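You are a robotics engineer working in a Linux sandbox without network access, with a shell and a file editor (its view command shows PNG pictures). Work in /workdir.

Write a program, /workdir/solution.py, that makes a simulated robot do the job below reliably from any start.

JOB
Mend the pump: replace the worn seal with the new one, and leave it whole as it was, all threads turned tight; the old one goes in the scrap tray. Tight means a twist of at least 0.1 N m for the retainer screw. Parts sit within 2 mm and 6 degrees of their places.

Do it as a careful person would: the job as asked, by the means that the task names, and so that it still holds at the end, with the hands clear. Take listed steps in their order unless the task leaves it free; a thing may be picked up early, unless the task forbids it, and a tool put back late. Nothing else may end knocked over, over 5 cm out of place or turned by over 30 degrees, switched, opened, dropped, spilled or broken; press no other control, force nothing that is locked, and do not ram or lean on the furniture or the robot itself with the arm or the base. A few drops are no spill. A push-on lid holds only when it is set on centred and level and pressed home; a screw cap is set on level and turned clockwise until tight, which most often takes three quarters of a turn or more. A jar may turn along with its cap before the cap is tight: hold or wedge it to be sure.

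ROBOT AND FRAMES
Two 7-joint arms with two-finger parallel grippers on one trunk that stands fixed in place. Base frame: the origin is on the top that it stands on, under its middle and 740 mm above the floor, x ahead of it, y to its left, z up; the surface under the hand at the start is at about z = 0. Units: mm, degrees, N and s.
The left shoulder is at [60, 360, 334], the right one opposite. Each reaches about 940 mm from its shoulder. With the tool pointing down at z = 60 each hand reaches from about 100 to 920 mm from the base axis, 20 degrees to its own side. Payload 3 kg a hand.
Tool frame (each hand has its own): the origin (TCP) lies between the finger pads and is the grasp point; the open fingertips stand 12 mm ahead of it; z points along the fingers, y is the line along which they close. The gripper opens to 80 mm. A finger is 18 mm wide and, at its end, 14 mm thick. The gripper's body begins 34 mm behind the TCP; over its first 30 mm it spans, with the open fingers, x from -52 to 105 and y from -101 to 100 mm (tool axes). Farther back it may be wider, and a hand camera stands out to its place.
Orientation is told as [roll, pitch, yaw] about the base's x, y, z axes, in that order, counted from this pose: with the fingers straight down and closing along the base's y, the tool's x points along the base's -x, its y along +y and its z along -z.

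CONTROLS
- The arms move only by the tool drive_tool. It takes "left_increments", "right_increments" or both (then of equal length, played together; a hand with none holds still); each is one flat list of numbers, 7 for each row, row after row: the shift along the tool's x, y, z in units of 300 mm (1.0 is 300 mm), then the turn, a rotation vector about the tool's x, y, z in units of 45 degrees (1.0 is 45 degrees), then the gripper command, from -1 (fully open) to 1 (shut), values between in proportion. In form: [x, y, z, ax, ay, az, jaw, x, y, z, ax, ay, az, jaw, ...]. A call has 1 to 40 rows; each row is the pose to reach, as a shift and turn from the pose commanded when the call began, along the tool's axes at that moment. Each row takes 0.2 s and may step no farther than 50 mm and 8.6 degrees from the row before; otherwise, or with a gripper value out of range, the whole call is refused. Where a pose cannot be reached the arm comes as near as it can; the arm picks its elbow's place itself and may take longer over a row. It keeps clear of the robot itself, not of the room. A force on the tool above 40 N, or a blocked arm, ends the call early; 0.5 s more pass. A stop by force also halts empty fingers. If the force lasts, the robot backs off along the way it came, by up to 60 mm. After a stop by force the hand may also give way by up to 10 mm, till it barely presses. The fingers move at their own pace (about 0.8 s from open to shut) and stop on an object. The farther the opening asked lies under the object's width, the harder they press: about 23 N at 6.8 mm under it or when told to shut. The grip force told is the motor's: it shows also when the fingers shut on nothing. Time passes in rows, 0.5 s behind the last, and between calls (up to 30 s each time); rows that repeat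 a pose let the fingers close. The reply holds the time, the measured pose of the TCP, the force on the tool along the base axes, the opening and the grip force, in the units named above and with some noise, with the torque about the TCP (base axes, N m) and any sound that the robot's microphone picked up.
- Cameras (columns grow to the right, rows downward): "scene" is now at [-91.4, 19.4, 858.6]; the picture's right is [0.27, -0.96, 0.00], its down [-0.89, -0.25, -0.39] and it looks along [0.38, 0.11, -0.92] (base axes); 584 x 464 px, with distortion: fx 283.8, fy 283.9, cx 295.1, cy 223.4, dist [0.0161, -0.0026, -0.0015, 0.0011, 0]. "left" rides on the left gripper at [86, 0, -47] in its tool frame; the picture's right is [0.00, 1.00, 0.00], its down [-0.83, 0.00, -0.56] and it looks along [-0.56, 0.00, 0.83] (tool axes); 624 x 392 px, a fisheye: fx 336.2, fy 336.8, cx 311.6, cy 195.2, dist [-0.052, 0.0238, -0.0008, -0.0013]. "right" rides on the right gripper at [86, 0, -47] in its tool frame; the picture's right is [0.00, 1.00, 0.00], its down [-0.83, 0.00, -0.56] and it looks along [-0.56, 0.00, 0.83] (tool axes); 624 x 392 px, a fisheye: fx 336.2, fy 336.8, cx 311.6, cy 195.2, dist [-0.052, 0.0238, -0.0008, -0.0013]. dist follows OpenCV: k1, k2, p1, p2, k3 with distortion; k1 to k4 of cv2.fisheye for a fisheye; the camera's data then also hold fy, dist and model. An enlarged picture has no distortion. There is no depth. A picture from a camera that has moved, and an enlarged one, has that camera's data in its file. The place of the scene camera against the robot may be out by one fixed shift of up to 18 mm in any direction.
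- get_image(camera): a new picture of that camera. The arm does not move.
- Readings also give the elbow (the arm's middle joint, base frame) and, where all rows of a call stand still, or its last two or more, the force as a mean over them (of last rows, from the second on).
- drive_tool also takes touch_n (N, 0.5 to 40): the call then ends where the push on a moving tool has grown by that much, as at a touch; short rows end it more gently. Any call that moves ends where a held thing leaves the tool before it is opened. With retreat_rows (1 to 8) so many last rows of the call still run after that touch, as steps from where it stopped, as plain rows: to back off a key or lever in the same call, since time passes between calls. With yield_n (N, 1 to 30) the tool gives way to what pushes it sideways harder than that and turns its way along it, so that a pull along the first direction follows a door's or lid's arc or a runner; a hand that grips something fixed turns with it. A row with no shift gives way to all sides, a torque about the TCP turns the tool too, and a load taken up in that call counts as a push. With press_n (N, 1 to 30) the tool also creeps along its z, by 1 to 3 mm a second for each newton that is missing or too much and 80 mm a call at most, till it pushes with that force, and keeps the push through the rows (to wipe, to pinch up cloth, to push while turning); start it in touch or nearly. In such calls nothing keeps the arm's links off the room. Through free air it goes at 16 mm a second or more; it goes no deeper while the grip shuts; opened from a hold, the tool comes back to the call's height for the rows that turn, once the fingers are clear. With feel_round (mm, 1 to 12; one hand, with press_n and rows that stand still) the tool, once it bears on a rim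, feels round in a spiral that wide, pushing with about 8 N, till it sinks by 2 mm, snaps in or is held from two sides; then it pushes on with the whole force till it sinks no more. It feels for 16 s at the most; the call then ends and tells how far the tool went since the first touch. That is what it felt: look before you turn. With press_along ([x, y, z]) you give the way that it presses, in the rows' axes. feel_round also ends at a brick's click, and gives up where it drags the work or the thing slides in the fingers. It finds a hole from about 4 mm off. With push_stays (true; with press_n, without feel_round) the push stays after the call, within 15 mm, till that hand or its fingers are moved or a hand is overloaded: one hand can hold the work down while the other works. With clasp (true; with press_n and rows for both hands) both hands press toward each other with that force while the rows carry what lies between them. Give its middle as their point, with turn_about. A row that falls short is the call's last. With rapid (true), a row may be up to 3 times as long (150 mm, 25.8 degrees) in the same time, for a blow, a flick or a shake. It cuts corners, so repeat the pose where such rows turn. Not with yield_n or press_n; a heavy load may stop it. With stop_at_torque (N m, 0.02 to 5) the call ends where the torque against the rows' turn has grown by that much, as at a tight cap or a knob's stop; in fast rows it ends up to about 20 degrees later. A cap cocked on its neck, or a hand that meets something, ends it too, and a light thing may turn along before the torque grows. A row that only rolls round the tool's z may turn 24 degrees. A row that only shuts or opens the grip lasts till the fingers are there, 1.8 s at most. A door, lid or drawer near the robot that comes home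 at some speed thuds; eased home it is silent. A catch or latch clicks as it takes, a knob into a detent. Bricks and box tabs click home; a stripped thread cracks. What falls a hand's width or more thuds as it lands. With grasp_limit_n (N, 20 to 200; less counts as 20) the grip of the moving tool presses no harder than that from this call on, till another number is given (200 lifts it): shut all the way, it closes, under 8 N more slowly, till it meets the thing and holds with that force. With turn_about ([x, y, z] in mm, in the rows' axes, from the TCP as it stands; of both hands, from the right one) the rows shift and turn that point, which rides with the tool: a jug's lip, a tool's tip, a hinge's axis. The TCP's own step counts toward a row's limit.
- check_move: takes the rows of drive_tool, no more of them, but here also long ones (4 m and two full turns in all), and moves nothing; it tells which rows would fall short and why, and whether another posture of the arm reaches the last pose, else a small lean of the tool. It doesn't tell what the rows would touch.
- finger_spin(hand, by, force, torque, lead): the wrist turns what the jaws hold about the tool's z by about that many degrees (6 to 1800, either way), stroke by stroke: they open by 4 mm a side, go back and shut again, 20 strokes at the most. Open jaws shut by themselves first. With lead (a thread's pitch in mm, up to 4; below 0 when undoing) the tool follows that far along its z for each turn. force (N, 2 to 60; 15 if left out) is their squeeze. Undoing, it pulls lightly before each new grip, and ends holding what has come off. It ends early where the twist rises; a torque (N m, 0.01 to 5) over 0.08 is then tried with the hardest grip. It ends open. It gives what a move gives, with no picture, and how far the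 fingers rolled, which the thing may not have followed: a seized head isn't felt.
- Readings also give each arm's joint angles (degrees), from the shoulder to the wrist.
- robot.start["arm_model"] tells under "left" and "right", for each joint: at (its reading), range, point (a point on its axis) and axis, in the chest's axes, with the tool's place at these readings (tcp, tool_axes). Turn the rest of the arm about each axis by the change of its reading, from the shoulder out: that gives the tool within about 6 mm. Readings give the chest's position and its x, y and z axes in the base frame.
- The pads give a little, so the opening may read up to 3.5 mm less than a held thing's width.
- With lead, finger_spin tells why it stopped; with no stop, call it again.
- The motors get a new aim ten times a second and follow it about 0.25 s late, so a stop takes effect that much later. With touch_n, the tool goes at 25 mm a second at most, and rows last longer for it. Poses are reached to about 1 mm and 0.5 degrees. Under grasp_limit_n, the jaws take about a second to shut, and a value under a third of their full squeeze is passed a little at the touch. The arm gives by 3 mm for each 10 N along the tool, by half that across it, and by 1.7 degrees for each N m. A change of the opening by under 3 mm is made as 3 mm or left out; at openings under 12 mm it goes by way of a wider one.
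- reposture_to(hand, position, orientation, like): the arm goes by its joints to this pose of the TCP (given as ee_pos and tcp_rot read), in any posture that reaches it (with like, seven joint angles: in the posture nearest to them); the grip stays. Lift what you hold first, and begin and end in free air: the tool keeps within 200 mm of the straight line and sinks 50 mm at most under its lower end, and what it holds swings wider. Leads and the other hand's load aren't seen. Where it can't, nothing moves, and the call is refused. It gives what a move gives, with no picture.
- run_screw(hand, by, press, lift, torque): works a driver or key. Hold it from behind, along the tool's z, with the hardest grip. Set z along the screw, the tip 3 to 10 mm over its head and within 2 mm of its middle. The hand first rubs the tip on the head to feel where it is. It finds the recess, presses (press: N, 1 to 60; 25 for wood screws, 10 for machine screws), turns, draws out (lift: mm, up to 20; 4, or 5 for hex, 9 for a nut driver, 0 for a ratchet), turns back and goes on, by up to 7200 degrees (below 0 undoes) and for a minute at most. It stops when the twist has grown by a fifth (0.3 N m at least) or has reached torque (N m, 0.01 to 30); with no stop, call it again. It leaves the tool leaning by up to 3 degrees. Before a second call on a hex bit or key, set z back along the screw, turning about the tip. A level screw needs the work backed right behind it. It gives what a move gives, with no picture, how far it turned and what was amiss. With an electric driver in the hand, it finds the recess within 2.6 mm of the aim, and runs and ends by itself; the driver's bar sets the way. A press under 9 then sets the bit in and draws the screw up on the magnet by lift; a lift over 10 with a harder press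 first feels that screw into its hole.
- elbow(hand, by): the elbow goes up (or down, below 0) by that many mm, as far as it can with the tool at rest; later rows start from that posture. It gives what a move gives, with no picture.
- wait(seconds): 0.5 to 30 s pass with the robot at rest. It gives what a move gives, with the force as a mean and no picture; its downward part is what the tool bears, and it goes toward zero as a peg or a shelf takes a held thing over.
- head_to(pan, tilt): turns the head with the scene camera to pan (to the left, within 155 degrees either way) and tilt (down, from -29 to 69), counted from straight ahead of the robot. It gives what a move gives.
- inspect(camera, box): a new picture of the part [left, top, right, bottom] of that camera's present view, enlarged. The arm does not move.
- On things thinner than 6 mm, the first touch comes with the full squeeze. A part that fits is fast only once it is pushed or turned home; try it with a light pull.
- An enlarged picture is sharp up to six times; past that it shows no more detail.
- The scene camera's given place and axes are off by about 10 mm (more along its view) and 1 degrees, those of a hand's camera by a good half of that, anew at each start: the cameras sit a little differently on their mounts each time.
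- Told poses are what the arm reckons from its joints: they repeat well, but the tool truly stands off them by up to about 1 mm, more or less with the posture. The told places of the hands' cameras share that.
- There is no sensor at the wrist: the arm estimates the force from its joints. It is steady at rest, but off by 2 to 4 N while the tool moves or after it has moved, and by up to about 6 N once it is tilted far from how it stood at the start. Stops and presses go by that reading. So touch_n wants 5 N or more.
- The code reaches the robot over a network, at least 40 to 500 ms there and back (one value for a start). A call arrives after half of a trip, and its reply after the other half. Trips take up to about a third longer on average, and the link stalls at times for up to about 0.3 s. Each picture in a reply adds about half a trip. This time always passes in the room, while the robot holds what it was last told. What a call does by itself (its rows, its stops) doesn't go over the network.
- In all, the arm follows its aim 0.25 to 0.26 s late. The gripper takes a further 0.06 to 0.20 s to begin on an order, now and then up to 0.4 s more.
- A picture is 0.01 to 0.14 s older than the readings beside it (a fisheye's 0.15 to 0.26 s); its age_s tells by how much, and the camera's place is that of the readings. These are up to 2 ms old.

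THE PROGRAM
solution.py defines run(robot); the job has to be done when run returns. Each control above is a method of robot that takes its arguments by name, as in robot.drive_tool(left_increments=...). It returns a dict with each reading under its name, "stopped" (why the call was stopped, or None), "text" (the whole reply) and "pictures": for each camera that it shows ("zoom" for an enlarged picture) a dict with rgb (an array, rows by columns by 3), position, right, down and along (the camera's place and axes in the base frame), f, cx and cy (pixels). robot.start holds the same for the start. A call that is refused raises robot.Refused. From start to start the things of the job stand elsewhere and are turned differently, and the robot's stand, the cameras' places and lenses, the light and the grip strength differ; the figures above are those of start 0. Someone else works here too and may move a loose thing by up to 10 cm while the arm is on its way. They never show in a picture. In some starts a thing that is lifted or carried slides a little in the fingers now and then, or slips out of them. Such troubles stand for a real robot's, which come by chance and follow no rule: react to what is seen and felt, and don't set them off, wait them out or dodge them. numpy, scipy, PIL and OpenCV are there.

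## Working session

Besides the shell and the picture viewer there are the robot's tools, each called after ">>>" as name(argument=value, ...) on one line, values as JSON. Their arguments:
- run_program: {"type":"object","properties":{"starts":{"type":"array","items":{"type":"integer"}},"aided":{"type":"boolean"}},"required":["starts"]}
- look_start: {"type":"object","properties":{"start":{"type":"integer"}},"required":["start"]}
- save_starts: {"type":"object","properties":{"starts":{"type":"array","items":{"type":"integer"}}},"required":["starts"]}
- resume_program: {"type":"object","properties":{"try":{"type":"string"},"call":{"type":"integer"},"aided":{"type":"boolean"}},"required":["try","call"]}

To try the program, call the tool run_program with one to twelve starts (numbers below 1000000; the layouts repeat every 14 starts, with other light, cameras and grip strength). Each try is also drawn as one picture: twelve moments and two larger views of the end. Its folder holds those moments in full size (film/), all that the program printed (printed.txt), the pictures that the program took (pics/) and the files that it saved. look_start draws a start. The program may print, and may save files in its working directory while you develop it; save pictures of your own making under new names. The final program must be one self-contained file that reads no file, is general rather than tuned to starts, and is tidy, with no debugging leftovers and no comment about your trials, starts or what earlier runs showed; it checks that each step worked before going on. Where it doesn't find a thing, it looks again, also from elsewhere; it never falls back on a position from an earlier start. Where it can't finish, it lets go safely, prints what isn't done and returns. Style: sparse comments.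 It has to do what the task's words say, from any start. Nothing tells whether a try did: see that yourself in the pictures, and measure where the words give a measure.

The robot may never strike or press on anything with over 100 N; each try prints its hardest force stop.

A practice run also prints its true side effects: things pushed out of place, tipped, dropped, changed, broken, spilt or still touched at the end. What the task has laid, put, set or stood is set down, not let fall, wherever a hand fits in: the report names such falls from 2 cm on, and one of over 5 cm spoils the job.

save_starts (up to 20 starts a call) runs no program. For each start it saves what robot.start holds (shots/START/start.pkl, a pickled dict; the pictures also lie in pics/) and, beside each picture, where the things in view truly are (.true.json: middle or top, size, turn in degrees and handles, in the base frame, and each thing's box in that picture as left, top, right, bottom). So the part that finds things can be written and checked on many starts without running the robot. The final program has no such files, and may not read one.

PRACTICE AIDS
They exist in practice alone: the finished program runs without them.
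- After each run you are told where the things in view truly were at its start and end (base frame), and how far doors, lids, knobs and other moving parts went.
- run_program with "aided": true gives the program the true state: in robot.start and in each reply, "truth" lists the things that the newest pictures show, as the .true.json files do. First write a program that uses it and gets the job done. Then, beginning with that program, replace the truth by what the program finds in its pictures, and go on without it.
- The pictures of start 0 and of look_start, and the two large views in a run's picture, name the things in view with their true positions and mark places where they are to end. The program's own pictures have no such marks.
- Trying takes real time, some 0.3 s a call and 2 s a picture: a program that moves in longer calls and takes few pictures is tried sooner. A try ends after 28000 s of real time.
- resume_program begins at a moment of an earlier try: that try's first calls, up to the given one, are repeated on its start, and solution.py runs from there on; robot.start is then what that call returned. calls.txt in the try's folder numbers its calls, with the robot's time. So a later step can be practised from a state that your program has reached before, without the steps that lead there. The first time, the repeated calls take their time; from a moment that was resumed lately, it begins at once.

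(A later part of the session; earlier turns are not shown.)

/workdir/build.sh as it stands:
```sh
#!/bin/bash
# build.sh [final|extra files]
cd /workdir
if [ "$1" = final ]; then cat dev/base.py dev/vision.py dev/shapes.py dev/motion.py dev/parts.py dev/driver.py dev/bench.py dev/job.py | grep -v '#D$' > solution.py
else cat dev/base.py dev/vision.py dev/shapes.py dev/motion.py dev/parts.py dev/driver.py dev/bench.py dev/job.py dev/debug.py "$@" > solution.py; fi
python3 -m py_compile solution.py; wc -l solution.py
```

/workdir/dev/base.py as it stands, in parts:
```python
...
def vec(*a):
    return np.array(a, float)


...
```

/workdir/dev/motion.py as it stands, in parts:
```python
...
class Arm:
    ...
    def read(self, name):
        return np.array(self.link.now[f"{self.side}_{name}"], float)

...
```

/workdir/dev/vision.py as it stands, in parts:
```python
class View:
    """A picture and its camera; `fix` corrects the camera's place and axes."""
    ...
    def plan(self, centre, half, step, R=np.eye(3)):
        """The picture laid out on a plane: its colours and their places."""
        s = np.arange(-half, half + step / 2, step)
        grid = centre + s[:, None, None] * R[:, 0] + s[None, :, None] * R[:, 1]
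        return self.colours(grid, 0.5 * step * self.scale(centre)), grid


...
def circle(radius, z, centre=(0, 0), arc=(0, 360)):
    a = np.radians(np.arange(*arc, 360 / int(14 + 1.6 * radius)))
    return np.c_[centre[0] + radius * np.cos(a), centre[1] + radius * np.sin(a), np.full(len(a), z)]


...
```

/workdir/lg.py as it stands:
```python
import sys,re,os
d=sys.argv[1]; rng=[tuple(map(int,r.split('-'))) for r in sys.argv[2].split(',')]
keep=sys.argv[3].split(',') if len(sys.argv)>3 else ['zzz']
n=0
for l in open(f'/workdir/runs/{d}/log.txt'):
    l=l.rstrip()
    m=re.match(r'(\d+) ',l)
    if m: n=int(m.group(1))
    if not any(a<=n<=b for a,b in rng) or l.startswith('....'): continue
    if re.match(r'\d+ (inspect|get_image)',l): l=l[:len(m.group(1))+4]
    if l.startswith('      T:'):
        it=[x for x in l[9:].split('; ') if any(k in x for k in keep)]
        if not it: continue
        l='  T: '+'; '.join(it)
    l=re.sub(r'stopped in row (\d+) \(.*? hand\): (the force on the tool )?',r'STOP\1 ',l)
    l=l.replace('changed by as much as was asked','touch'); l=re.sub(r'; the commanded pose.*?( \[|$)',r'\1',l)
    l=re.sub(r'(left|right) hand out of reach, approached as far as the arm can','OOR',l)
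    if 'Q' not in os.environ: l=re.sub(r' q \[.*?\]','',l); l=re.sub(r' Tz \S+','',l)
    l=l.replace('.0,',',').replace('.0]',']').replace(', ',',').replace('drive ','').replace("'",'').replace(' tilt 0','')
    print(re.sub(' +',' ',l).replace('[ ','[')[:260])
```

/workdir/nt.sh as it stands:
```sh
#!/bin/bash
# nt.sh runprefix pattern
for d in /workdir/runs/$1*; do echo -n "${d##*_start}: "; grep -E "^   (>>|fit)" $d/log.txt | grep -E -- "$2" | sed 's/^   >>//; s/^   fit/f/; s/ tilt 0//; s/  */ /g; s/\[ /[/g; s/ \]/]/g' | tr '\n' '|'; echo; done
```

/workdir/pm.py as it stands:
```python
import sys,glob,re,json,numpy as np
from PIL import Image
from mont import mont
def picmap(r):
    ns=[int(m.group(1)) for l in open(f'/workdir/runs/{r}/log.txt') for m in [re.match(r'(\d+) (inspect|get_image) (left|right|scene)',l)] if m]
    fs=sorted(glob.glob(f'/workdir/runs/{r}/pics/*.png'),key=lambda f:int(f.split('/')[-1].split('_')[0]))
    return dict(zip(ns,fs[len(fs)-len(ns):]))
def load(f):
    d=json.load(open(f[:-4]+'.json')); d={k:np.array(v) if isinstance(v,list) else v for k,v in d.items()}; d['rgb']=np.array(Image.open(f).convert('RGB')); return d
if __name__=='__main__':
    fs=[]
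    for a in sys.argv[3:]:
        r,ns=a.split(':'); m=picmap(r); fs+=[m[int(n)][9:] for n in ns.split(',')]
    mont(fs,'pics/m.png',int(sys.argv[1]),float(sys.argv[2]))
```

>>> run_program(starts=[0,3,4], aided=true)

```text
start 0: the program ran to its end; ended at 544 s after 262 calls; force stops 0; side effects: rs driver was pushed out of place; picture: runs/030_start0/film.png
truly, at the start (base frame, mm): new seal middle [250.0, -260.0, 20.0], turned -90.0 degrees; finned cylinder middle [190.0, -40.0, 134.0], turned -90.0 degrees; cup seal leaflet middle [483.0, 404.0, 133.0], turned -93.0 degrees; electric cross screwdriver middle [211.0, 390.0, 159.0], turned -90.0 degrees
truly, at the end (base frame, mm): new seal middle [250.0, -260.0, 20.0], turned -90.0 degrees; seal retainer middle [190.0, -40.0, 139.0], turned -90.0 degrees; finned cylinder middle [431.0, -170.0, 24.0], turned -90.0 degrees; retainer screw middle [190.0, -40.0, 137.0], turned -166.0 degrees; worn seal middle [190.0, -40.0, 134.0], turned -90.0 degrees; scrap tray top [250.0, 600.0, 4.0], turned -180.0 degrees
truly, parts that move: way bar (green end pushed in: it drives in; red: o slides from -5 (shut) to 5 (open) mm: -5 at the start, -5 to 5 on the way, -5 at the end; electric cross screwdriver shaft turns from 0 (shut) to 360 (open) degrees: -0 at the start, -0 to 12299.5 on the way, 10043.8 at the end
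The pump is mended.

start 3: the program ran to its end; ended at 369 s after 202 calls; force stops 0; side effects: none; picture: runs/030_start3/film.png
truly, at the start (base frame, mm): new seal middle [250.0, -260.0, 20.0], turned -90.0 degrees; finned cylinder middle [190.0, -40.0, 134.0], turned -90.0 degrees; scrap tray top [250.0, 600.0, 4.0], turned -180.0 degrees; cup seal leaflet middle [492.0, 430.0, 133.0], turned -96.0 degrees; electric cross screwdriver middle [211.0, 390.0, 159.0], turned -90.0 degrees; way bar (green end pushed in: it drives in; red: o middle [216.0, 390.0, 108.0], slid to -5.0 (shut -5.0, open 5.0)
truly, at the end (base frame, mm): new seal middle [250.0, -260.0, 20.0], turned -90.0 degrees; seal retainer middle [190.0, -40.0, 139.0], turned -90.0 degrees; finned cylinder middle [430.0, -170.0, 24.0], turned -90.0 degrees; retainer screw middle [190.0, -40.0, 137.0], turned -65.0 degrees; worn seal middle [190.0, -40.0, 134.0], turned -90.0 degrees; scrap tray top [250.0, 600.0, 4.0], turned -180.0 degrees
truly, parts that move: way bar (green end pushed in: it drives in; red: o slides from -5 (shut) to 5 (open) mm: -5 at the start, -5 to 5 on the way, -5 at the end; electric cross screwdriver shaft turns from 0 (shut) to 360 (open) degrees: -0 at the start, -0 to 5196.1 on the way, 2964.3 at the end
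The pump is mended.

start 4: the program ran to its end; ended at 439 s after 233 calls; force stops 0; side effects: none; picture: runs/030_start4/film.png
truly, at the start (base frame, mm): new seal middle [250.0, -260.0, 20.0], turned -90.0 degrees; finned cylinder middle [190.0, -40.0, 134.0], turned -90.0 degrees; scrap tray top [250.0, 600.0, 4.0], turned -180.0 degrees; cup seal leaflet middle [514.0, 377.0, 133.0], turned -100.0 degrees; electric cross screwdriver middle [211.0, 390.0, 159.0], turned -90.0 degrees; way bar (green end pushed in: it drives in; red: o middle [216.0, 390.0, 108.0], slid to -5.0 (shut -5.0, open 5.0); electric cross screwdriver shaft middle [210.0, 390.0, 55.0], turned to -0.0 degrees (shut 0.0, open 360.0); tool block middle [210.0, 390.0, 35.0], turned -90.0 degrees
truly, at the end (base frame, mm): new seal middle [250.0, -260.0, 20.0], turned -90.0 degrees; seal retainer middle [190.0, -40.0, 139.0], turned -91.0 degrees; finned cylinder middle [429.0, -171.0, 24.0], turned -91.0 degrees; retainer screw middle [190.0, -40.0, 137.0], turned -51.0 degrees; worn seal middle [190.0, -40.0, 134.0], turned -91.0 degrees; scrap tray top [250.0, 600.0, 4.0], turned -180.0 degrees
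truly, parts that move: way bar (green end pushed in: it drives in; red: o slides from -5 (shut) to 5 (open) mm: -5 at the start, -5 to 5 on the way, -5 at the end; electric cross screwdriver shaft turns from 0 (shut) to 360 (open) degrees: -0 at the start, -0 to 4849.7 on the way, 2654.1 at the end
The pump is mended.
```

```bash
cd /workdir; ./nt.sh 030 '!!!|refused'; grep -n "rs driver\|cross screwdriv\|hand screw" runs/030_start0/log.txt | head -3 | cut -c1-200; grep -o "T: .*" runs/030_start0/log.txt | tr ';' '\n' | sed 's/T://; s/(.*//' | sort | uniq -c | sort -rn | head -20
```

```text
0: 90 !!! INJECT [244. -33. 402.]|92 !!! dropped driver [280. -33.7 413.2]|103 refused [177. -146. 240.] [0. 25. 179.]|104 refused [177. -146. 300.] [0. 25. 179.]|122 !!! dropped driver [480.1 -420.4 401.5]|150 !!! green [0 -31 0] [0 15 0] [16 0 0]|161 !!! hand-over [390.4 -9.4 559.6] [390.3 -9.8 559.8] ([390.0, -10.0, 492.0], 0)|
3: 131 !!! INJECT [394. -100. 517.]|133 !!! dropped driver [392.9 -103.9 522.4]|160 !!! green [0 -25 0] [0 14 0] [11 0 0]|171 !!! hand-over [390.3 -9.1 558.5] [391.9 -13.3 559.7] ([390.0, -11.0, 492.0], 1)|
4: 73 !!! INJECT [338. 54. 444.]|75 !!! dropped driver [358.6 22. 443.]|103 !!! green [0 32 0] [16 0 0] [0 16 0]|113 !!! hand-over [390. -9.1 559.2] [387.4 -12.1 558.6] ([389.0, -11.0, 492.0], 1)|
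     93  electric cross 
     10  retainer screw 
      7  finned cylinde 
      3  way bar 
      2  scrap tray 
      2  cross screwdri 
      1  worn seal 
      1  tool block 
      1  seal retainer 
      1  returned twin  
      1  new seal 
      1  cup seal leafl 
```

View /workdir/runs/030_start0/film.png

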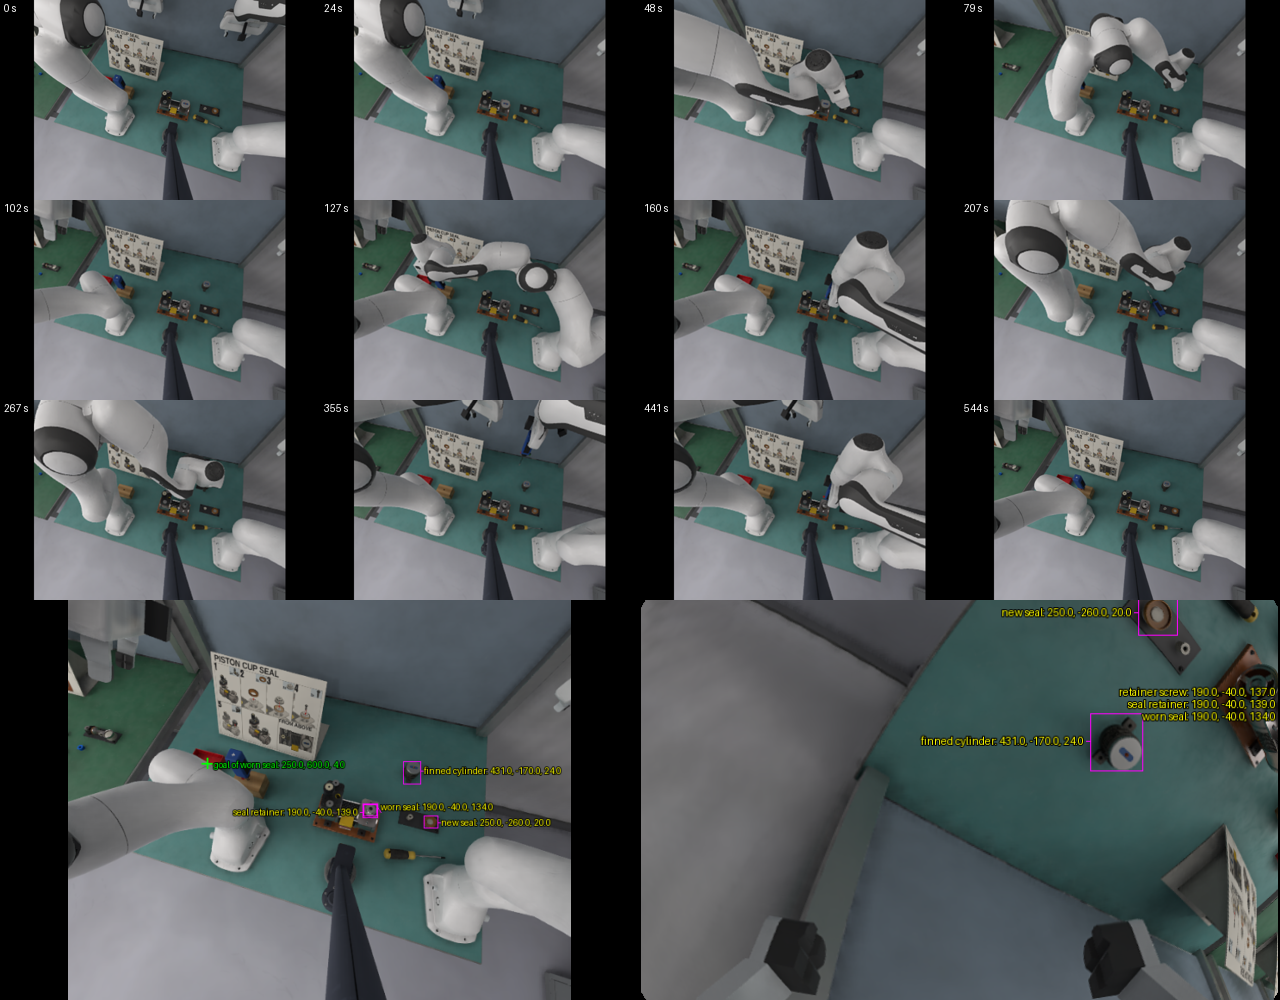

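```bash
cd /workdir; ./build.sh
```

```text
1612 solution.py
```

>>> run_program(starts=[112,113,114,115,116,117,118,119,120,121,123,124], aided=true)

```text
start 112: the program ran to its end; ended at 574 s after 328 calls; force stops 0; side effects: none; picture: runs/031_start112/film.png
truly, at the start (base frame, mm): new seal middle [250.0, -260.0, 20.0], turned -90.0 degrees; finned cylinder middle [190.0, -40.0, 134.0], turned -90.0 degrees; scrap tray top [250.0, 600.0, 4.0], turned -180.0 degrees; cup seal leaflet middle [483.0, 404.0, 133.0], turned -93.0 degrees; electric cross screwdriver middle [211.0, 390.0, 159.0], turned -90.0 degrees; tool block middle [210.0, 390.0, 35.0], turned -90.0 degrees
truly, at the end (base frame, mm): new seal middle [190.0, -40.0, 134.0], turned -156.0 degrees; seal retainer middle [189.0, -40.0, 139.0], turned -90.0 degrees; finned cylinder middle [190.0, -40.0, 134.0], turned -90.0 degrees; retainer screw middle [189.0, -40.0, 137.0], turned -79.0 degrees; worn seal middle [256.0, 600.0, 8.0], turned 150.0 degrees; scrap tray top [250.0, 602.0, 4.0], turned -180.0 degrees; returned twin pump middle [181.0, 20.0, 120.0], turned -90.0 degrees; cross screwdriver middle [159.0, -224.0, 15.0], turned -97.0 degrees
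truly, parts that move: way bar (green end pushed in: it drives in; red: o slides from -5 (shut) to 5 (open) mm: -5 at the start, -5 to 5 on the way, -5 at the end; electric cross screwdriver shaft turns from 0 (shut) to 360 (open) degrees: -0 at the start, -0 to 5176.1 on the way, 2930.6 at the end
The pump is mended.

start 113: the program ran to its end; ended at 560 s after 290 calls; force stops 0; side effects: none; picture: runs/031_start113/film.png
truly, at the start (base frame, mm): new seal middle [250.0, -260.0, 20.0], turned -90.0 degrees; finned cylinder middle [190.0, -40.0, 134.0], turned -90.0 degrees; scrap tray top [250.0, 600.0, 4.0], turned -180.0 degrees; cup seal leaflet middle [497.0, 444.0, 133.0], turned -79.0 degrees; electric cross screwdriver middle [211.0, 390.0, 159.0], turned -90.0 degrees; way bar (green end pushed in: it drives in; red: o middle [216.0, 390.0, 108.0], slid to -5.0 (shut -5.0, open 5.0); tool block middle [210.0, 390.0, 35.0], turned -90.0 degrees; returned twin pump middle [181.0, 20.0, 120.0], turned -90.0 degrees
truly, at the end (base frame, mm): new seal middle [189.0, -40.0, 134.0], turned -156.0 degrees; seal retainer middle [190.0, -40.0, 139.0], turned -85.0 degrees; finned cylinder middle [190.0, -40.0, 134.0], turned -91.0 degrees; retainer screw middle [189.0, -40.0, 137.0], turned 160.0 degrees; worn seal middle [257.0, 600.0, 8.0], turned 146.0 degrees; scrap tray top [250.0, 600.0, 4.0], turned -180.0 degrees; returned twin pump middle [181.0, 20.0, 120.0], turned -90.0 degrees; cross screwdriver middle [132.0, -203.0, 15.0], turned -65.0 degrees
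truly, parts that move: way bar (green end pushed in: it drives in; red: o slides from -5 (shut) to 5 (open) mm: -5 at the start, -5 to 5 on the way, -5 at the end; electric cross screwdriver shaft turns from 0 (shut) to 360 (open) degrees: -0 at the start, -0 to 6119.3 on the way, 3882.1 at the end
The pump is mended.

start 114: the program ran to its end; ended at 597 s after 294 calls; force stops 0; side effects: none; picture: runs/031_start114/film.png
truly, at the start (base frame, mm): new seal middle [250.0, -310.0, 20.0], turned -90.0 degrees; finned cylinder middle [190.0, -90.0, 134.0], turned -90.0 degrees; scrap tray top [250.0, 550.0, 4.0], turned -180.0 degrees; cup seal leaflet middle [473.0, 410.0, 133.0], turned -89.0 degrees; electric cross screwdriver middle [211.0, 340.0, 159.0], turned -90.0 degrees; returned twin pump middle [181.0, -30.0, 120.0], turned -90.0 degrees; tool block middle [210.0, 340.0, 35.0], turned -90.0 degrees
truly, at the end (base frame, mm): new seal middle [190.0, -90.0, 134.0], turned -155.0 degrees; seal retainer middle [190.0, -90.0, 139.0], turned -91.0 degrees; finned cylinder middle [190.0, -91.0, 134.0], turned -90.0 degrees; retainer screw middle [190.0, -90.0, 137.0], turned -164.0 degrees; worn seal middle [254.0, 548.0, 8.0], turned 147.0 degrees; scrap tray top [250.0, 550.0, 4.0], turned 180.0 degrees; returned twin pump middle [181.0, -30.0, 120.0], turned -90.0 degrees; cross screwdriver middle [163.0, -285.0, 15.0], turned -90.0 degrees; electric cross screwdriver middle [213.0, 338.0, 159.0], turned -90.0 degrees
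truly, parts that move: way bar (green end pushed in: it drives in; red: o slides from -5 (shut) to 5 (open) mm: -5 at the start, -5 to 5 on the way, -5 at the end; electric cross screwdriver shaft turns from 0 (shut) to 360 (open) degrees: -0 at the start, -0 to 5810 on the way, 3546.8 at the end
The pump is mended.

start 115: the program ran to its end; ended at 165 s after 97 calls; force stops 0; side effects: rs block power on the floor; picture: runs/031_start115/film.png
truly, at the start (base frame, mm): new seal middle [250.0, -260.0, 20.0], turned -90.0 degrees; finned cylinder middle [190.0, -40.0, 134.0], turned -90.0 degrees; scrap tray top [250.0, 600.0, 4.0], turned -180.0 degrees; cup seal leaflet middle [492.0, 430.0, 133.0], turned -96.0 degrees; electric cross screwdriver middle [211.0, 390.0, 159.0], turned -90.0 degrees
truly, at the end (base frame, mm): new seal middle [250.0, -260.0, 20.0], turned -90.0 degrees; seal retainer middle [190.0, -40.0, 139.0], turned -90.0 degrees; finned cylinder middle [430.0, -172.0, 24.0], turned -90.0 degrees; retainer screw middle [190.0, -40.0, 143.0], turned -166.0 degrees; worn seal middle [190.0, -40.0, 134.0], turned -90.0 degrees; scrap tray top [250.0, 600.0, 4.0], turned -180.0 degrees; returned twin pump middle [181.0, 20.0, 120.0], turned -90.0 degrees
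truly, parts that move: way bar (green end pushed in: it drives in; red: o slides from -5 (shut) to 5 (open) mm: -5 at the start, -5 to -5 on the way, -5 at the end; electric cross screwdriver shaft turns from 0 (shut) to 360 (open) degrees: -0 at the start, -0 to 4599.1 on the way, 4599.1 at the end
Stopped: stopped in row 10 (right hand): the held thing left the tool; the commanded pose is now the measured one. Not done: take off the retainer, scrap the worn seal, fit the new seal, refit the retainer, tighten the screw, put the driver back, refit the cylinder.

start 116: the program ran to its end; ended at 619 s after 324 calls; force stops 0; side effects: none; picture: runs/031_start116/film.png
truly, at the start (base frame, mm): new seal middle [250.0, -260.0, 20.0], turned -90.0 degrees; finned cylinder middle [190.0, -40.0, 134.0], turned -90.0 degrees; scrap tray top [250.0, 600.0, 4.0], turned -180.0 degrees; cup seal leaflet middle [514.0, 377.0, 133.0], turned -100.0 degrees; electric cross screwdriver middle [211.0, 390.0, 159.0], turned -90.0 degrees
truly, at the end (base frame, mm): new seal middle [190.0, -40.0, 134.0], turned -155.0 degrees; seal retainer middle [191.0, -40.0, 139.0], turned -90.0 degrees; finned cylinder middle [191.0, -40.0, 134.0], turned -91.0 degrees; retainer screw middle [190.0, -40.0, 137.0], turned 20.0 degrees; worn seal middle [256.0, 601.0, 8.0], turned 145.0 degrees; scrap tray top [250.0, 603.0, 4.0], turned -180.0 degrees; returned twin pump middle [182.0, 20.0, 120.0], turned -90.0 degrees; cross screwdriver middle [150.0, -240.0, 15.0], turned -97.0 degrees
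truly, parts that move: way bar (green end pushed in: it drives in; red: o slides from -5 (shut) to 5 (open) mm: -5 at the start, -5 to 5 on the way, -5 at the end; electric cross screwdriver shaft turns from 0 (shut) to 360 (open) degrees: -0 at the start, -0 to 4918.6 on the way, 2668.3 at the end
The pump is mended.

start 117: the program ran to its end; ended at 672 s after 336 calls; force stops 0; side effects: none; picture: runs/031_start117/film.png
truly, at the start (base frame, mm): new seal middle [250.0, -260.0, 20.0], turned -90.0 degrees; finned cylinder middle [190.0, -40.0, 134.0], turned -90.0 degrees; scrap tray top [250.0, 600.0, 4.0], turned -180.0 degrees; cup seal leaflet middle [574.0, 384.0, 133.0], turned -91.0 degrees; electric cross screwdriver middle [211.0, 390.0, 159.0], turned -90.0 degrees; tool block middle [210.0, 390.0, 35.0], turned -90.0 degrees
truly, at the end (base frame, mm): finned cylinder middle [189.0, -41.0, 134.0], turned -91.0 degrees; worn seal middle [255.0, 602.0, 8.0], turned 150.0 degrees; scrap tray top [250.0, 603.0, 4.0], turned -180.0 degrees; returned twin pump middle [181.0, 20.0, 120.0], turned -90.0 degrees; cross screwdriver middle [74.0, -158.0, 15.0], turned -90.0 degrees; electric cross screwdriver middle [212.0, 389.0, 159.0], turned -89.0 degrees
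truly, parts that move: way bar (green end pushed in: it drives in; red: o slides from -5 (shut) to 5 (open) mm: -5 at the start, -5 to 5 on the way, -5 at the end; electric cross screwdriver shaft turns from 0 (shut) to 360 (open) degrees: -0 at the start, -0 to 6033.9 on the way, 3786.1 at the end
The pump is mended.

start 118: the program ran to its end; ended at 570 s after 284 calls; force stops 0; side effects: none; picture: runs/031_start118/film.png
truly, at the start (base frame, mm): new seal middle [250.0, -260.0, 20.0], turned -90.0 degrees; finned cylinder middle [190.0, -40.0, 134.0], turned -90.0 degrees; cup seal leaflet middle [479.0, 365.0, 133.0], turned -103.0 degrees; returned twin pump middle [181.0, 20.0, 120.0], turned -90.0 degrees; electric cross screwdriver middle [211.0, 390.0, 159.0], turned -90.0 degrees
truly, at the end (base frame, mm): new seal middle [189.0, -40.0, 134.0], turned -161.0 degrees; seal retainer middle [189.0, -40.0, 139.0], turned -91.0 degrees; finned cylinder middle [190.0, -40.0, 134.0], turned -91.0 degrees; retainer screw middle [190.0, -40.0, 137.0], turned -4.0 degrees; worn seal middle [255.0, 603.0, 8.0], turned 149.0 degrees; scrap tray top [250.0, 602.0, 4.0], turned 180.0 degrees; returned twin pump middle [181.0, 20.0, 120.0], turned -90.0 degrees; cross screwdriver middle [133.0, -209.0, 15.0], turned -101.0 degrees; electric cross screwdriver middle [212.0, 388.0, 159.0], turned -90.0 degrees
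truly, parts that move: way bar (green end pushed in: it drives in; red: o slides from -5 (shut) to 5 (open) mm: -5 at the start, -5 to 5 on the way, -5 at the end; electric cross screwdriver shaft turns from 0 (shut) to 360 (open) degrees: -0 at the start, -0 to 5605.6 on the way, 3341 at the end
The pump is mended.

start 119: the program ran to its end; ended at 611 s after 297 calls; force stops 0; side effects: none; picture: runs/031_start119/film.png
truly, at the start (base frame, mm): new seal middle [250.0, -260.0, 20.0], turned -90.0 degrees; finned cylinder middle [190.0, -40.0, 134.0], turned -90.0 degrees; cup seal leaflet middle [454.0, 336.0, 133.0], turned -80.0 degrees; electric cross screwdriver middle [211.0, 390.0, 159.0], turned -90.0 degrees
truly, at the end (base frame, mm): new seal middle [189.0, -40.0, 134.0], turned -156.0 degrees; seal retainer middle [190.0, -41.0, 139.0], turned -91.0 degrees; finned cylinder middle [190.0, -41.0, 134.0], turned -90.0 degrees; retainer screw middle [189.0, -40.0, 137.0], turned 56.0 degrees; worn seal middle [257.0, 599.0, 8.0], turned 150.0 degrees; scrap tray top [250.0, 600.0, 4.0], turned 180.0 degrees; returned twin pump middle [181.0, 20.0, 120.0], turned -90.0 degrees; cross screwdriver middle [93.0, -196.0, 15.0], turned -69.0 degrees
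truly, parts that move: way bar (green end pushed in: it drives in; red: o slides from -5 (shut) to 5 (open) mm: -5 at the start, -5 to 5 on the way, -5 at the end; electric cross screwdriver shaft turns from 0 (shut) to 360 (open) degrees: -0 at the start, -0 to 5668.8 on the way, 3468 at the end
The pump is mended.

start 120: the program ran to its end; ended at 522 s after 299 calls; force stops 0; side effects: none; picture: runs/031_start120/film.png
truly, at the start (base frame, mm): new seal middle [250.0, -260.0, 20.0], turned -90.0 degrees; finned cylinder middle [190.0, -40.0, 134.0], turned -90.0 degrees; scrap tray top [250.0, 600.0, 4.0], turned 180.0 degrees; cup seal leaflet middle [443.0, 465.0, 133.0], turned -97.0 degrees; electric cross screwdriver middle [211.0, 390.0, 159.0], turned -90.0 degrees
truly, at the end (base frame, mm): new seal middle [190.0, -40.0, 134.0], turned -156.0 degrees; seal retainer middle [190.0, -41.0, 139.0], turned -90.0 degrees; finned cylinder middle [190.0, -41.0, 134.0], turned -90.0 degrees; retainer screw middle [189.0, -40.0, 137.0], turned -37.0 degrees; worn seal middle [257.0, 600.0, 8.0], turned 150.0 degrees; scrap tray top [250.0, 603.0, 4.0], turned -180.0 degrees; returned twin pump middle [181.0, 20.0, 120.0], turned -90.0 degrees; cross screwdriver middle [140.0, -216.0, 15.0], turned -83.0 degrees
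truly, parts that move: way bar (green end pushed in: it drives in; red: o slides from -5 (shut) to 5 (open) mm: -5 at the start, -5 to 5 on the way, -5 at the end; electric cross screwdriver shaft turns from 0 (shut) to 360 (open) degrees: -0 at the start, -0 to 5217.1 on the way, 2983.4 at the end
The pump is mended.

start 121: the program ran to its end; ended at 543 s after 300 calls; force stops 0; side effects: none; picture: runs/031_start121/film.png
truly, at the start (base frame, mm): new seal middle [250.0, -260.0, 20.0], turned -90.0 degrees; finned cylinder middle [190.0, -40.0, 134.0], turned -90.0 degrees; scrap tray top [250.0, 600.0, 4.0], turned -180.0 degrees; cup seal leaflet middle [519.0, 352.0, 133.0], turned -89.0 degrees; electric cross screwdriver middle [211.0, 390.0, 159.0], turned -90.0 degrees; tool block middle [210.0, 390.0, 35.0], turned -90.0 degrees; returned twin pump middle [181.0, 20.0, 120.0], turned -90.0 degrees
truly, at the end (base frame, mm): new seal middle [190.0, -40.0, 134.0], turned -155.0 degrees; seal retainer middle [190.0, -40.0, 139.0], turned -91.0 degrees; finned cylinder middle [190.0, -41.0, 134.0], turned -91.0 degrees; retainer screw middle [190.0, -40.0, 137.0], turned 172.0 degrees; worn seal middle [255.0, 599.0, 8.0], turned 149.0 degrees; scrap tray top [250.0, 600.0, 4.0], turned -180.0 degrees; returned twin pump middle [181.0, 20.0, 120.0], turned -90.0 degrees; cross screwdriver middle [75.0, -193.0, 15.0], turned -88.0 degrees; electric cross screwdriver middle [212.0, 389.0, 159.0], turned -90.0 degrees
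truly, parts that move: way bar (green end pushed in: it drives in; red: o slides from -5 (shut) to 5 (open) mm: -5 at the start, -5 to 5 on the way, -5 at the end; electric cross screwdriver shaft turns from 0 (shut) to 360 (open) degrees: -0 at the start, -0 to 6118.6 on the way, 3858.7 at the end
The pump is mended.

start 123: the program ran to its end; ended at 536 s after 293 calls; force stops 0; side effects: none; picture: runs/031_start123/film.png
truly, at the start (base frame, mm): new seal middle [250.0, -310.0, 20.0], turned -90.0 degrees; finned cylinder middle [190.0, -90.0, 134.0], turned -90.0 degrees; cup seal leaflet middle [522.0, 214.0, 133.0], turned -77.0 degrees; returned twin pump middle [181.0, -30.0, 120.0], turned -90.0 degrees
truly, at the end (base frame, mm): new seal middle [190.0, -89.0, 134.0], turned -156.0 degrees; seal retainer middle [191.0, -90.0, 139.0], turned -91.0 degrees; finned cylinder middle [190.0, -90.0, 134.0], turned -90.0 degrees; retainer screw middle [190.0, -90.0, 137.0], turned 44.0 degrees; worn seal middle [254.0, 551.0, 8.0], turned 148.0 degrees; scrap tray top [250.0, 552.0, 4.0], turned 180.0 degrees; returned twin pump middle [181.0, -30.0, 120.0], turned -90.0 degrees; cross screwdriver middle [39.0, -181.0, 15.0], turned -83.0 degrees
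truly, parts that move: way bar (green end pushed in: it drives in; red: o slides from -5 (shut) to 5 (open) mm: -5 at the start, -5 to 5 on the way, -5 at the end; electric cross screwdriver shaft turns from 0 (shut) to 360 (open) degrees: -0 at the start, -0 to 5642.3 on the way, 3396.3 at the end
The pump is mended.

start 124: the program ran to its end; ended at 583 s after 284 calls; force stops 0; side effects: none; picture: runs/031_start124/film.png
truly, at the start (base frame, mm): new seal middle [200.0, -310.0, 20.0], turned -90.0 degrees; finned cylinder middle [140.0, -90.0, 134.0], turned -90.0 degrees; cup seal leaflet middle [404.0, 323.0, 133.0], turned -104.0 degrees; electric cross screwdriver middle [199.0, 333.0, 159.0], turned -101.0 degrees
truly, at the end (base frame, mm): new seal middle [139.0, -90.0, 134.0], turned -156.0 degrees; seal retainer middle [139.0, -90.0, 139.0], turned -91.0 degrees; finned cylinder middle [139.0, -90.0, 134.0], turned -90.0 degrees; retainer screw middle [140.0, -90.0, 137.0], turned 163.0 degrees; worn seal middle [204.0, 546.0, 8.0], turned 148.0 degrees; scrap tray top [200.0, 552.0, 4.0], turned 180.0 degrees; returned twin pump middle [131.0, -30.0, 120.0], turned -90.0 degrees; cross screwdriver middle [-8.0, -177.0, 15.0], turned -75.0 degrees; electric cross screwdriver middle [200.0, 333.0, 159.0], turned -102.0 degrees
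truly, parts that move: way bar (green end pushed in: it drives in; red: o slides from -5 (shut) to 5 (open) mm: -5 at the start, -5 to 5 on the way, -5 at the end; electric cross screwdriver shaft turns from 0 (shut) to 360 (open) degrees: -0 at the start, -0 to 6140.2 on the way, 3912.1 at the end
The pump is mended.
```

```bash
cd /workdir; ./nt.sh 031 '!!!|place|slid|refused'; Q=1 python3 lg.py 031_start115 84-97 electric; grep -h -A12 Traceback runs/031_start115/log.txt | grep line | head
```

```text
112: 
113: 
114: 
115: 
116: 108 !!! dropped retainer [191.2 -39.5 191.]|109 !!! search retainer|119 place [191. -30. 129.] [9.0]|120 !!! found retainer [191.3 -39.8 140.2] 1 0.8 ([190.0, -40.0, 139.0], 0)|
117: 154 !!! dropped new seal [250.3 -258.3 49.9]|155 !!! search new seal|165 place [271. -224. 21.] [9.4]|166 !!! found new seal [257.9 -222.2 12.8] 15 0.67 ([257.0, -224.0, 14.0], 17)|169 refused [259. -220. 21.] [7. 14. 94.]|304 !!! dropped cylinder [429.4 -168.5 87.7]|305 !!! search cylinder|315 place [419. -165. 23.] [11.4]|316 !!! found cylinder [432.8 -167.5 26.8] 3 0.56 ([432.0, -170.0, 24.0], 0)|
118: 173 slid retainer [0.6 -0.7 0.8] 0|
119: 
120: 171 slid new seal [0.1 0.3 -1.6] 0|187 slid retainer [-0.8 0.5 -1.2] 1|291 slid cylinder [-0.7 0.4 -1.] 1|
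121: 
123: 183 slid retainer [0.7 1.1 -1.1] 1|285 slid cylinder [0.8 1. -1.] 1|
124: 158 slid new seal [-0.1 1.4 -0.9] 0|
84 r 143.4 [189.2,-40.7,370.1] [-0.3,-5.8,90.1] F [0.8,0.1,-3.2] Tz -0.1 g 42.0 35.6 q [44,-45,20,152,18,67,-38]
 T: electric cross ([190,-42,331],-180,1)
85 r 144.4 [188.7,-39.2,381.8] [0.4,-6.1,90] F [0.6,-0.9,-4.6] Tz -0.05 g 42.0 35.3 q [44,-45,19,150,18,69,-38]
 T: electric cross ([189,-40,343],-180,1)
86 ins
 fit86 RETAINER 2 [189. -40.4 131.6] [-0.2 -0.8 0. ] yaw 0.0 score 0.83
 fit86 HEAD 2 [189.1 -40.7 155.9] [0. -0.3 0. ] yaw 0.0 score 0.92
 >>86 head [-0.2 -1.2 155.9] 155.0
87 repos r 146.1 [189.1,-39.6,381.9] [0.3,-6.2,90] F [0,-1,-3.1] Tz 0.08 g 42.0 34.5 q [68,-42,-1,151,2,66,-24]
88 r 148.3 [408.8,-59,439.3] [0.1,-5.9,89.9] F [-0.8,-0.7,-1.3] Tz -0.03 g 42.0 34.8 q [61,-22,-19,125,-3,71,-46]
 T: electric cross ([409,-60,401],180,0)
89 repos r 149.8 [408.3,-59.2,439] [0.1,-5.9,89.9] F [-1.1,-1.4,-1.9] Tz -0.01 g 42.0 34.6 q [40,-20,-1,125,5,71,-52]
 T: electric cross ([408,-60,401],180,0)
90 r 152.3 [487.3,-380.2,404.6] [0.3,-0.8,40.9] F [0.2,0.9,0.5] Tz 0.13 g 0.0 25.7 q [16,-25,-16,132,-6,71,-38] STOP10 the held thing left the tool [heard: thud,click,thud,thud]
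Traceback (most recent call last):
 File "solution.py",line 1551,in run
 todo[0][1]()
 ~~~~~~~~~~^^
 File "solution.py",line 1485,in remove_retainer
 self.come_to_pump()
 ~~~~~~~~~~~~~~~~~^^
 File "solution.py",line 1000,in come_to_pump
 self.right.swing(AWAY)
 ~~~~~~~~~~~~~~~~^^^^^^
 File "solution.py",line 610,in swing
 self.follow(way)
 ~~~~~~~~~~~^^^^^
 File "solution.py",line 542,in follow
 return self.play(poses + poses[-1:] * rest,**options)
 ~~~~~~~~~^^^^^^^^^^^^^^^^^^^^^^^^^^^^^^^^^^^^^^
 File "solution.py",line 518,in play
 raise Dropped(stopped)
<run_path>.Dropped: STOP10 the held thing left the tool

91 l 153.3 [98.8,350.2,638.7] [-35.4,30,-69.8] F [1.6,-1.4,0.1] Tz -0.08 g 75.9 0.0 q [16,-49,0,113,0,161,-44] [heard: thud,thud,thud]
92 r 155.1 [487,-380.7,454.2] [0.3,-0.7,41] F [-1,-1.5,-1.4] Tz -0.01 g 0.0 25.3 q [16,-25,-16,126,-6,78,-38] [heard: thud]
93 repos r 156.4 [487.1,-380.5,453.9] [0.3,-0.7,41] F [0.7,-0.1,-0.1] Tz -0.03 g 0.0 25.3 q [-2,-24,-1,126,0,78,-44]
94 r 157.8 [479.8,-420.4,400.5] [0.1,-0.1,34.9] F [-0.8,0.9,0.3] Tz 0.08 g 0.0 25.4 q [-5,-24,-3,133,-1,71,-42]
95 l 160.9 [442,181.6,463.2] [-0.2,0.1,-25.3] F [0.3,0.3,0.8] Tz -0.04 g 75.9 0.1 q [5,-26,16,125,7,81,-7]
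96 r 163.9 [408.3,-59.5,438.3] [0.1,-5.5,90.1] F [1.2,-1.6,-0.9] Tz -0.02 g 0.0 25.3 q [21,-21,15,125,10,72,-57]
97 repos r 165.2 [408.4,-59.6,438.4] [0.1,-5.6,90] F [1.4,1,-0.4] Tz 0.04 g 0.0 25.3 q [39,-20,0,125,5,72,-52]
  File "solution.py", line 1551, in run
  File "solution.py", line 1485, in remove_retainer
  File "solution.py", line 1000, in come_to_pump
  File "solution.py", line 610, in swing
```

View /workdir/runs/031_start115/film.png

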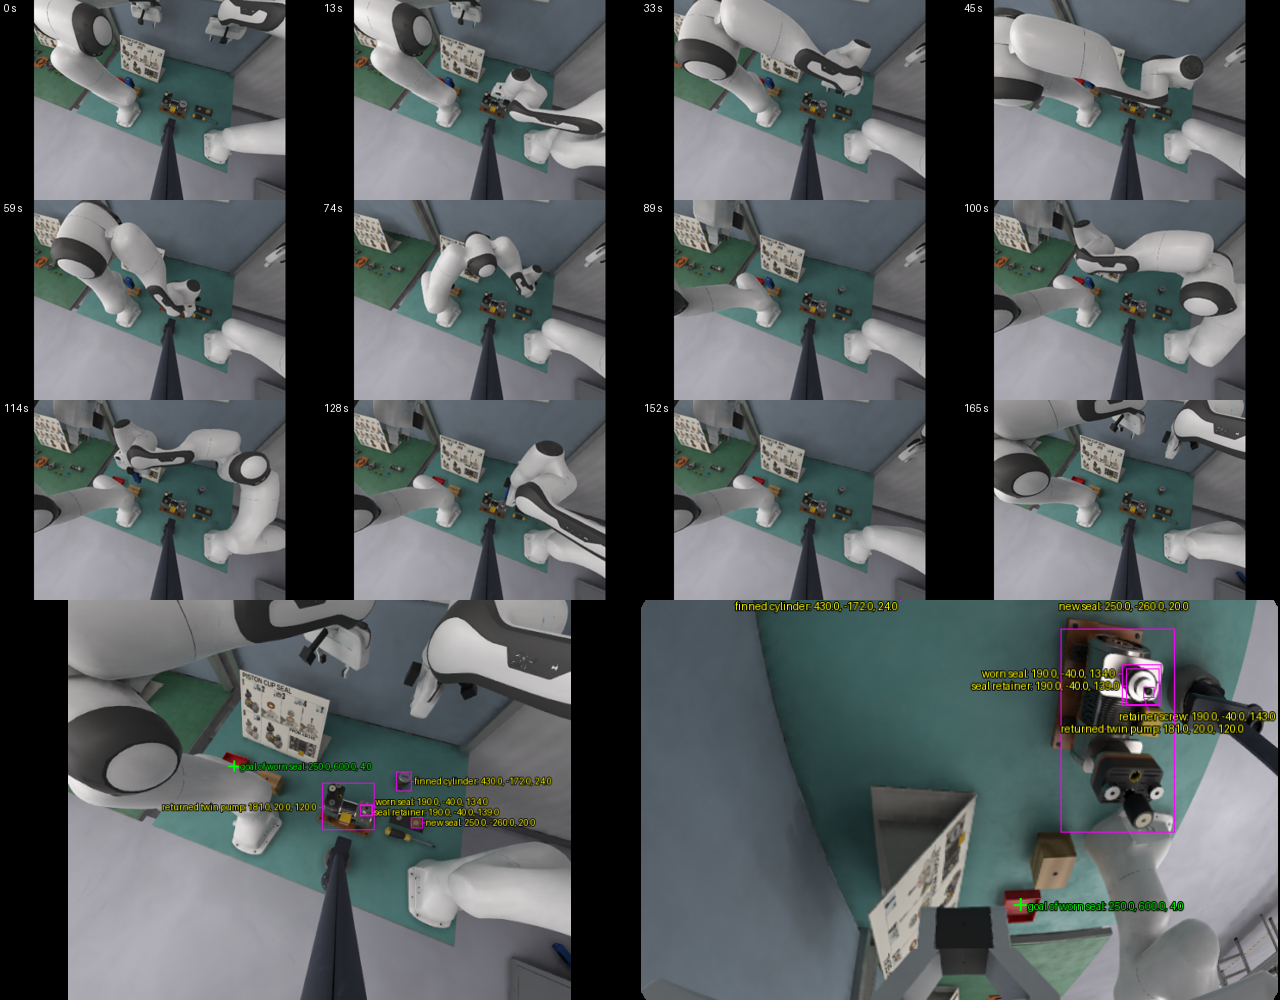

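```bash
cd /workdir; cat off.py; python3 - <<'E'
exec(open('off.py').read())
import pickle,glob
ims=[]
for s in (0,2,5,11,12,13):
    st=pickle.load(open(f'shots/{s}/start.pkl','rb'))
    v=View(st['pictures']['scene'])
    rgb,grid=v.plan(vec(300,0,0),750,4)
    im=np.ascontiguousarray((rgb[::-1,::-1]*255).astype(np.uint8))
    for x in range(-400,1001,100):
        for y in range(-700,701,100):
            cv2.circle(im,(int((750-y)/4),int((1050-x)/4)),2 if x==0 or y==0 else 1,(255,255,0),-1)
    cv2.circle(im,(int((750+420)/4),int((1050-480)/4)),4,(255,0,0),-1)
    ims.append(im)
from PIL import Image
Image.fromarray(np.vstack([np.hstack(ims[:3]),np.hstack(ims[3:])])).save('pics/m.png')
E
```

```text
import pickle
exec(open('/workdir/dev/base.py').read()); exec(open('/workdir/dev/motion.py').read())
class Rb: start=pickle.load(open('/workdir/shots/0/start.pkl','rb'))
link=Link(Rb); L,Rt=Arm(link,'left'),Arm(link,'right')
np.set_printoptions(suppress=True,precision=1,linewidth=150)
exec(open('/workdir/dev/vision.py').read())
from mont import mont
def shots(r): return pickle.load(open(f'/workdir/runs/{r}/shots.pkl','rb'))
def u8(x): return (np.clip(x,0,1)*255).astype(np.uint8)
def TT(s,name):
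    t=s['truth'][name]; return vec(*(t.get('centre') or t['top']))
R12=[f'012_start{k}' for k in (0,1,2,7,11,12)]
FIX=pickle.load(open('/workdir/dev/fix.pkl','rb'))
def VW(r,s): return View(s['pic'],FIX[r,s['side']][:6])
exec(open('/workdir/dev/shapes.py').read())
def overlay(v,shape,f,col=(0,255,0),im=None):
    im=u8(np.sqrt(v.rgb)).copy() if im is None else im; P,_=shape.visible(f.R.T@(v.eye-f.p))
    for u in v.project(f.p+P@f.R.T): cv2.circle(im,tuple(int(round(a)) for a in np.clip(u,-9999,9999)),1,col,-1)
    return im
from scipy.ndimage import maximum_filter
def accum(items,rs,zs,arcs=((-176,176),(-95,95),(85,275)),top=10):
    for arc in arcs:
        A=0
        for v,p,R in items:
            fld=cv2.GaussianBlur(edge_field(v.blurred(1.2)),(0,0),1.2)*3
            a=np.radians(bearing(R.T@(v.eye-p))+np.linspace(*arc,48))
            d=np.c_[np.cos(a),np.sin(a),0*a]@R.T; t=np.c_[-np.sin(a),np.cos(a),0*a]@R.T
            P=p+rs[None,:,None,None]*d+zs[:,None,None,None]*R[:,2]
            uv=v.project(P); w=v.project(P+t*.1)-uv; db=2*np.arctan2(w[...,0],-w[...,1])
            m=sample(fld,uv); A=A+(m[...,0]*np.cos(db)+m[...,1]*np.sin(db)).mean(-1)/len(items)
        pk=sorted(np.argwhere(A==maximum_filter(A,5)),key=lambda p:-A[tuple(p)])[:top]
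        print(arc,len(items),' '.join(f'({rs[j]:.2f},{zs[i]:.1f}){A[i,j]:.2f}' for i,j in pk))
from pm import picmap,load
import re,glob
def fixes(r): return {m.group(1):np.array(eval(m.group(2))) for m in re.finditer(r'cal (\w+) (\[.*?\])',open(f'/workdir/runs/{r}/log.txt').read())}
def PV(r,n,side='left'): return View(load(picmap(r)[n]),fixes(r)[side][:6])
def SV(s): return View(s['pic'],s['fix'])
def pairs():
    P={}
    for k in (0,1,3,4,5,6):
        S=[s for s in shots(f'021_start{k}') if s['tag']=='pair']
        for a,b in zip(S[::2],S[1::2]): P[k,a['name']]=([SV(a),SV(b)],a['truth'][a['name']])
    return P
```

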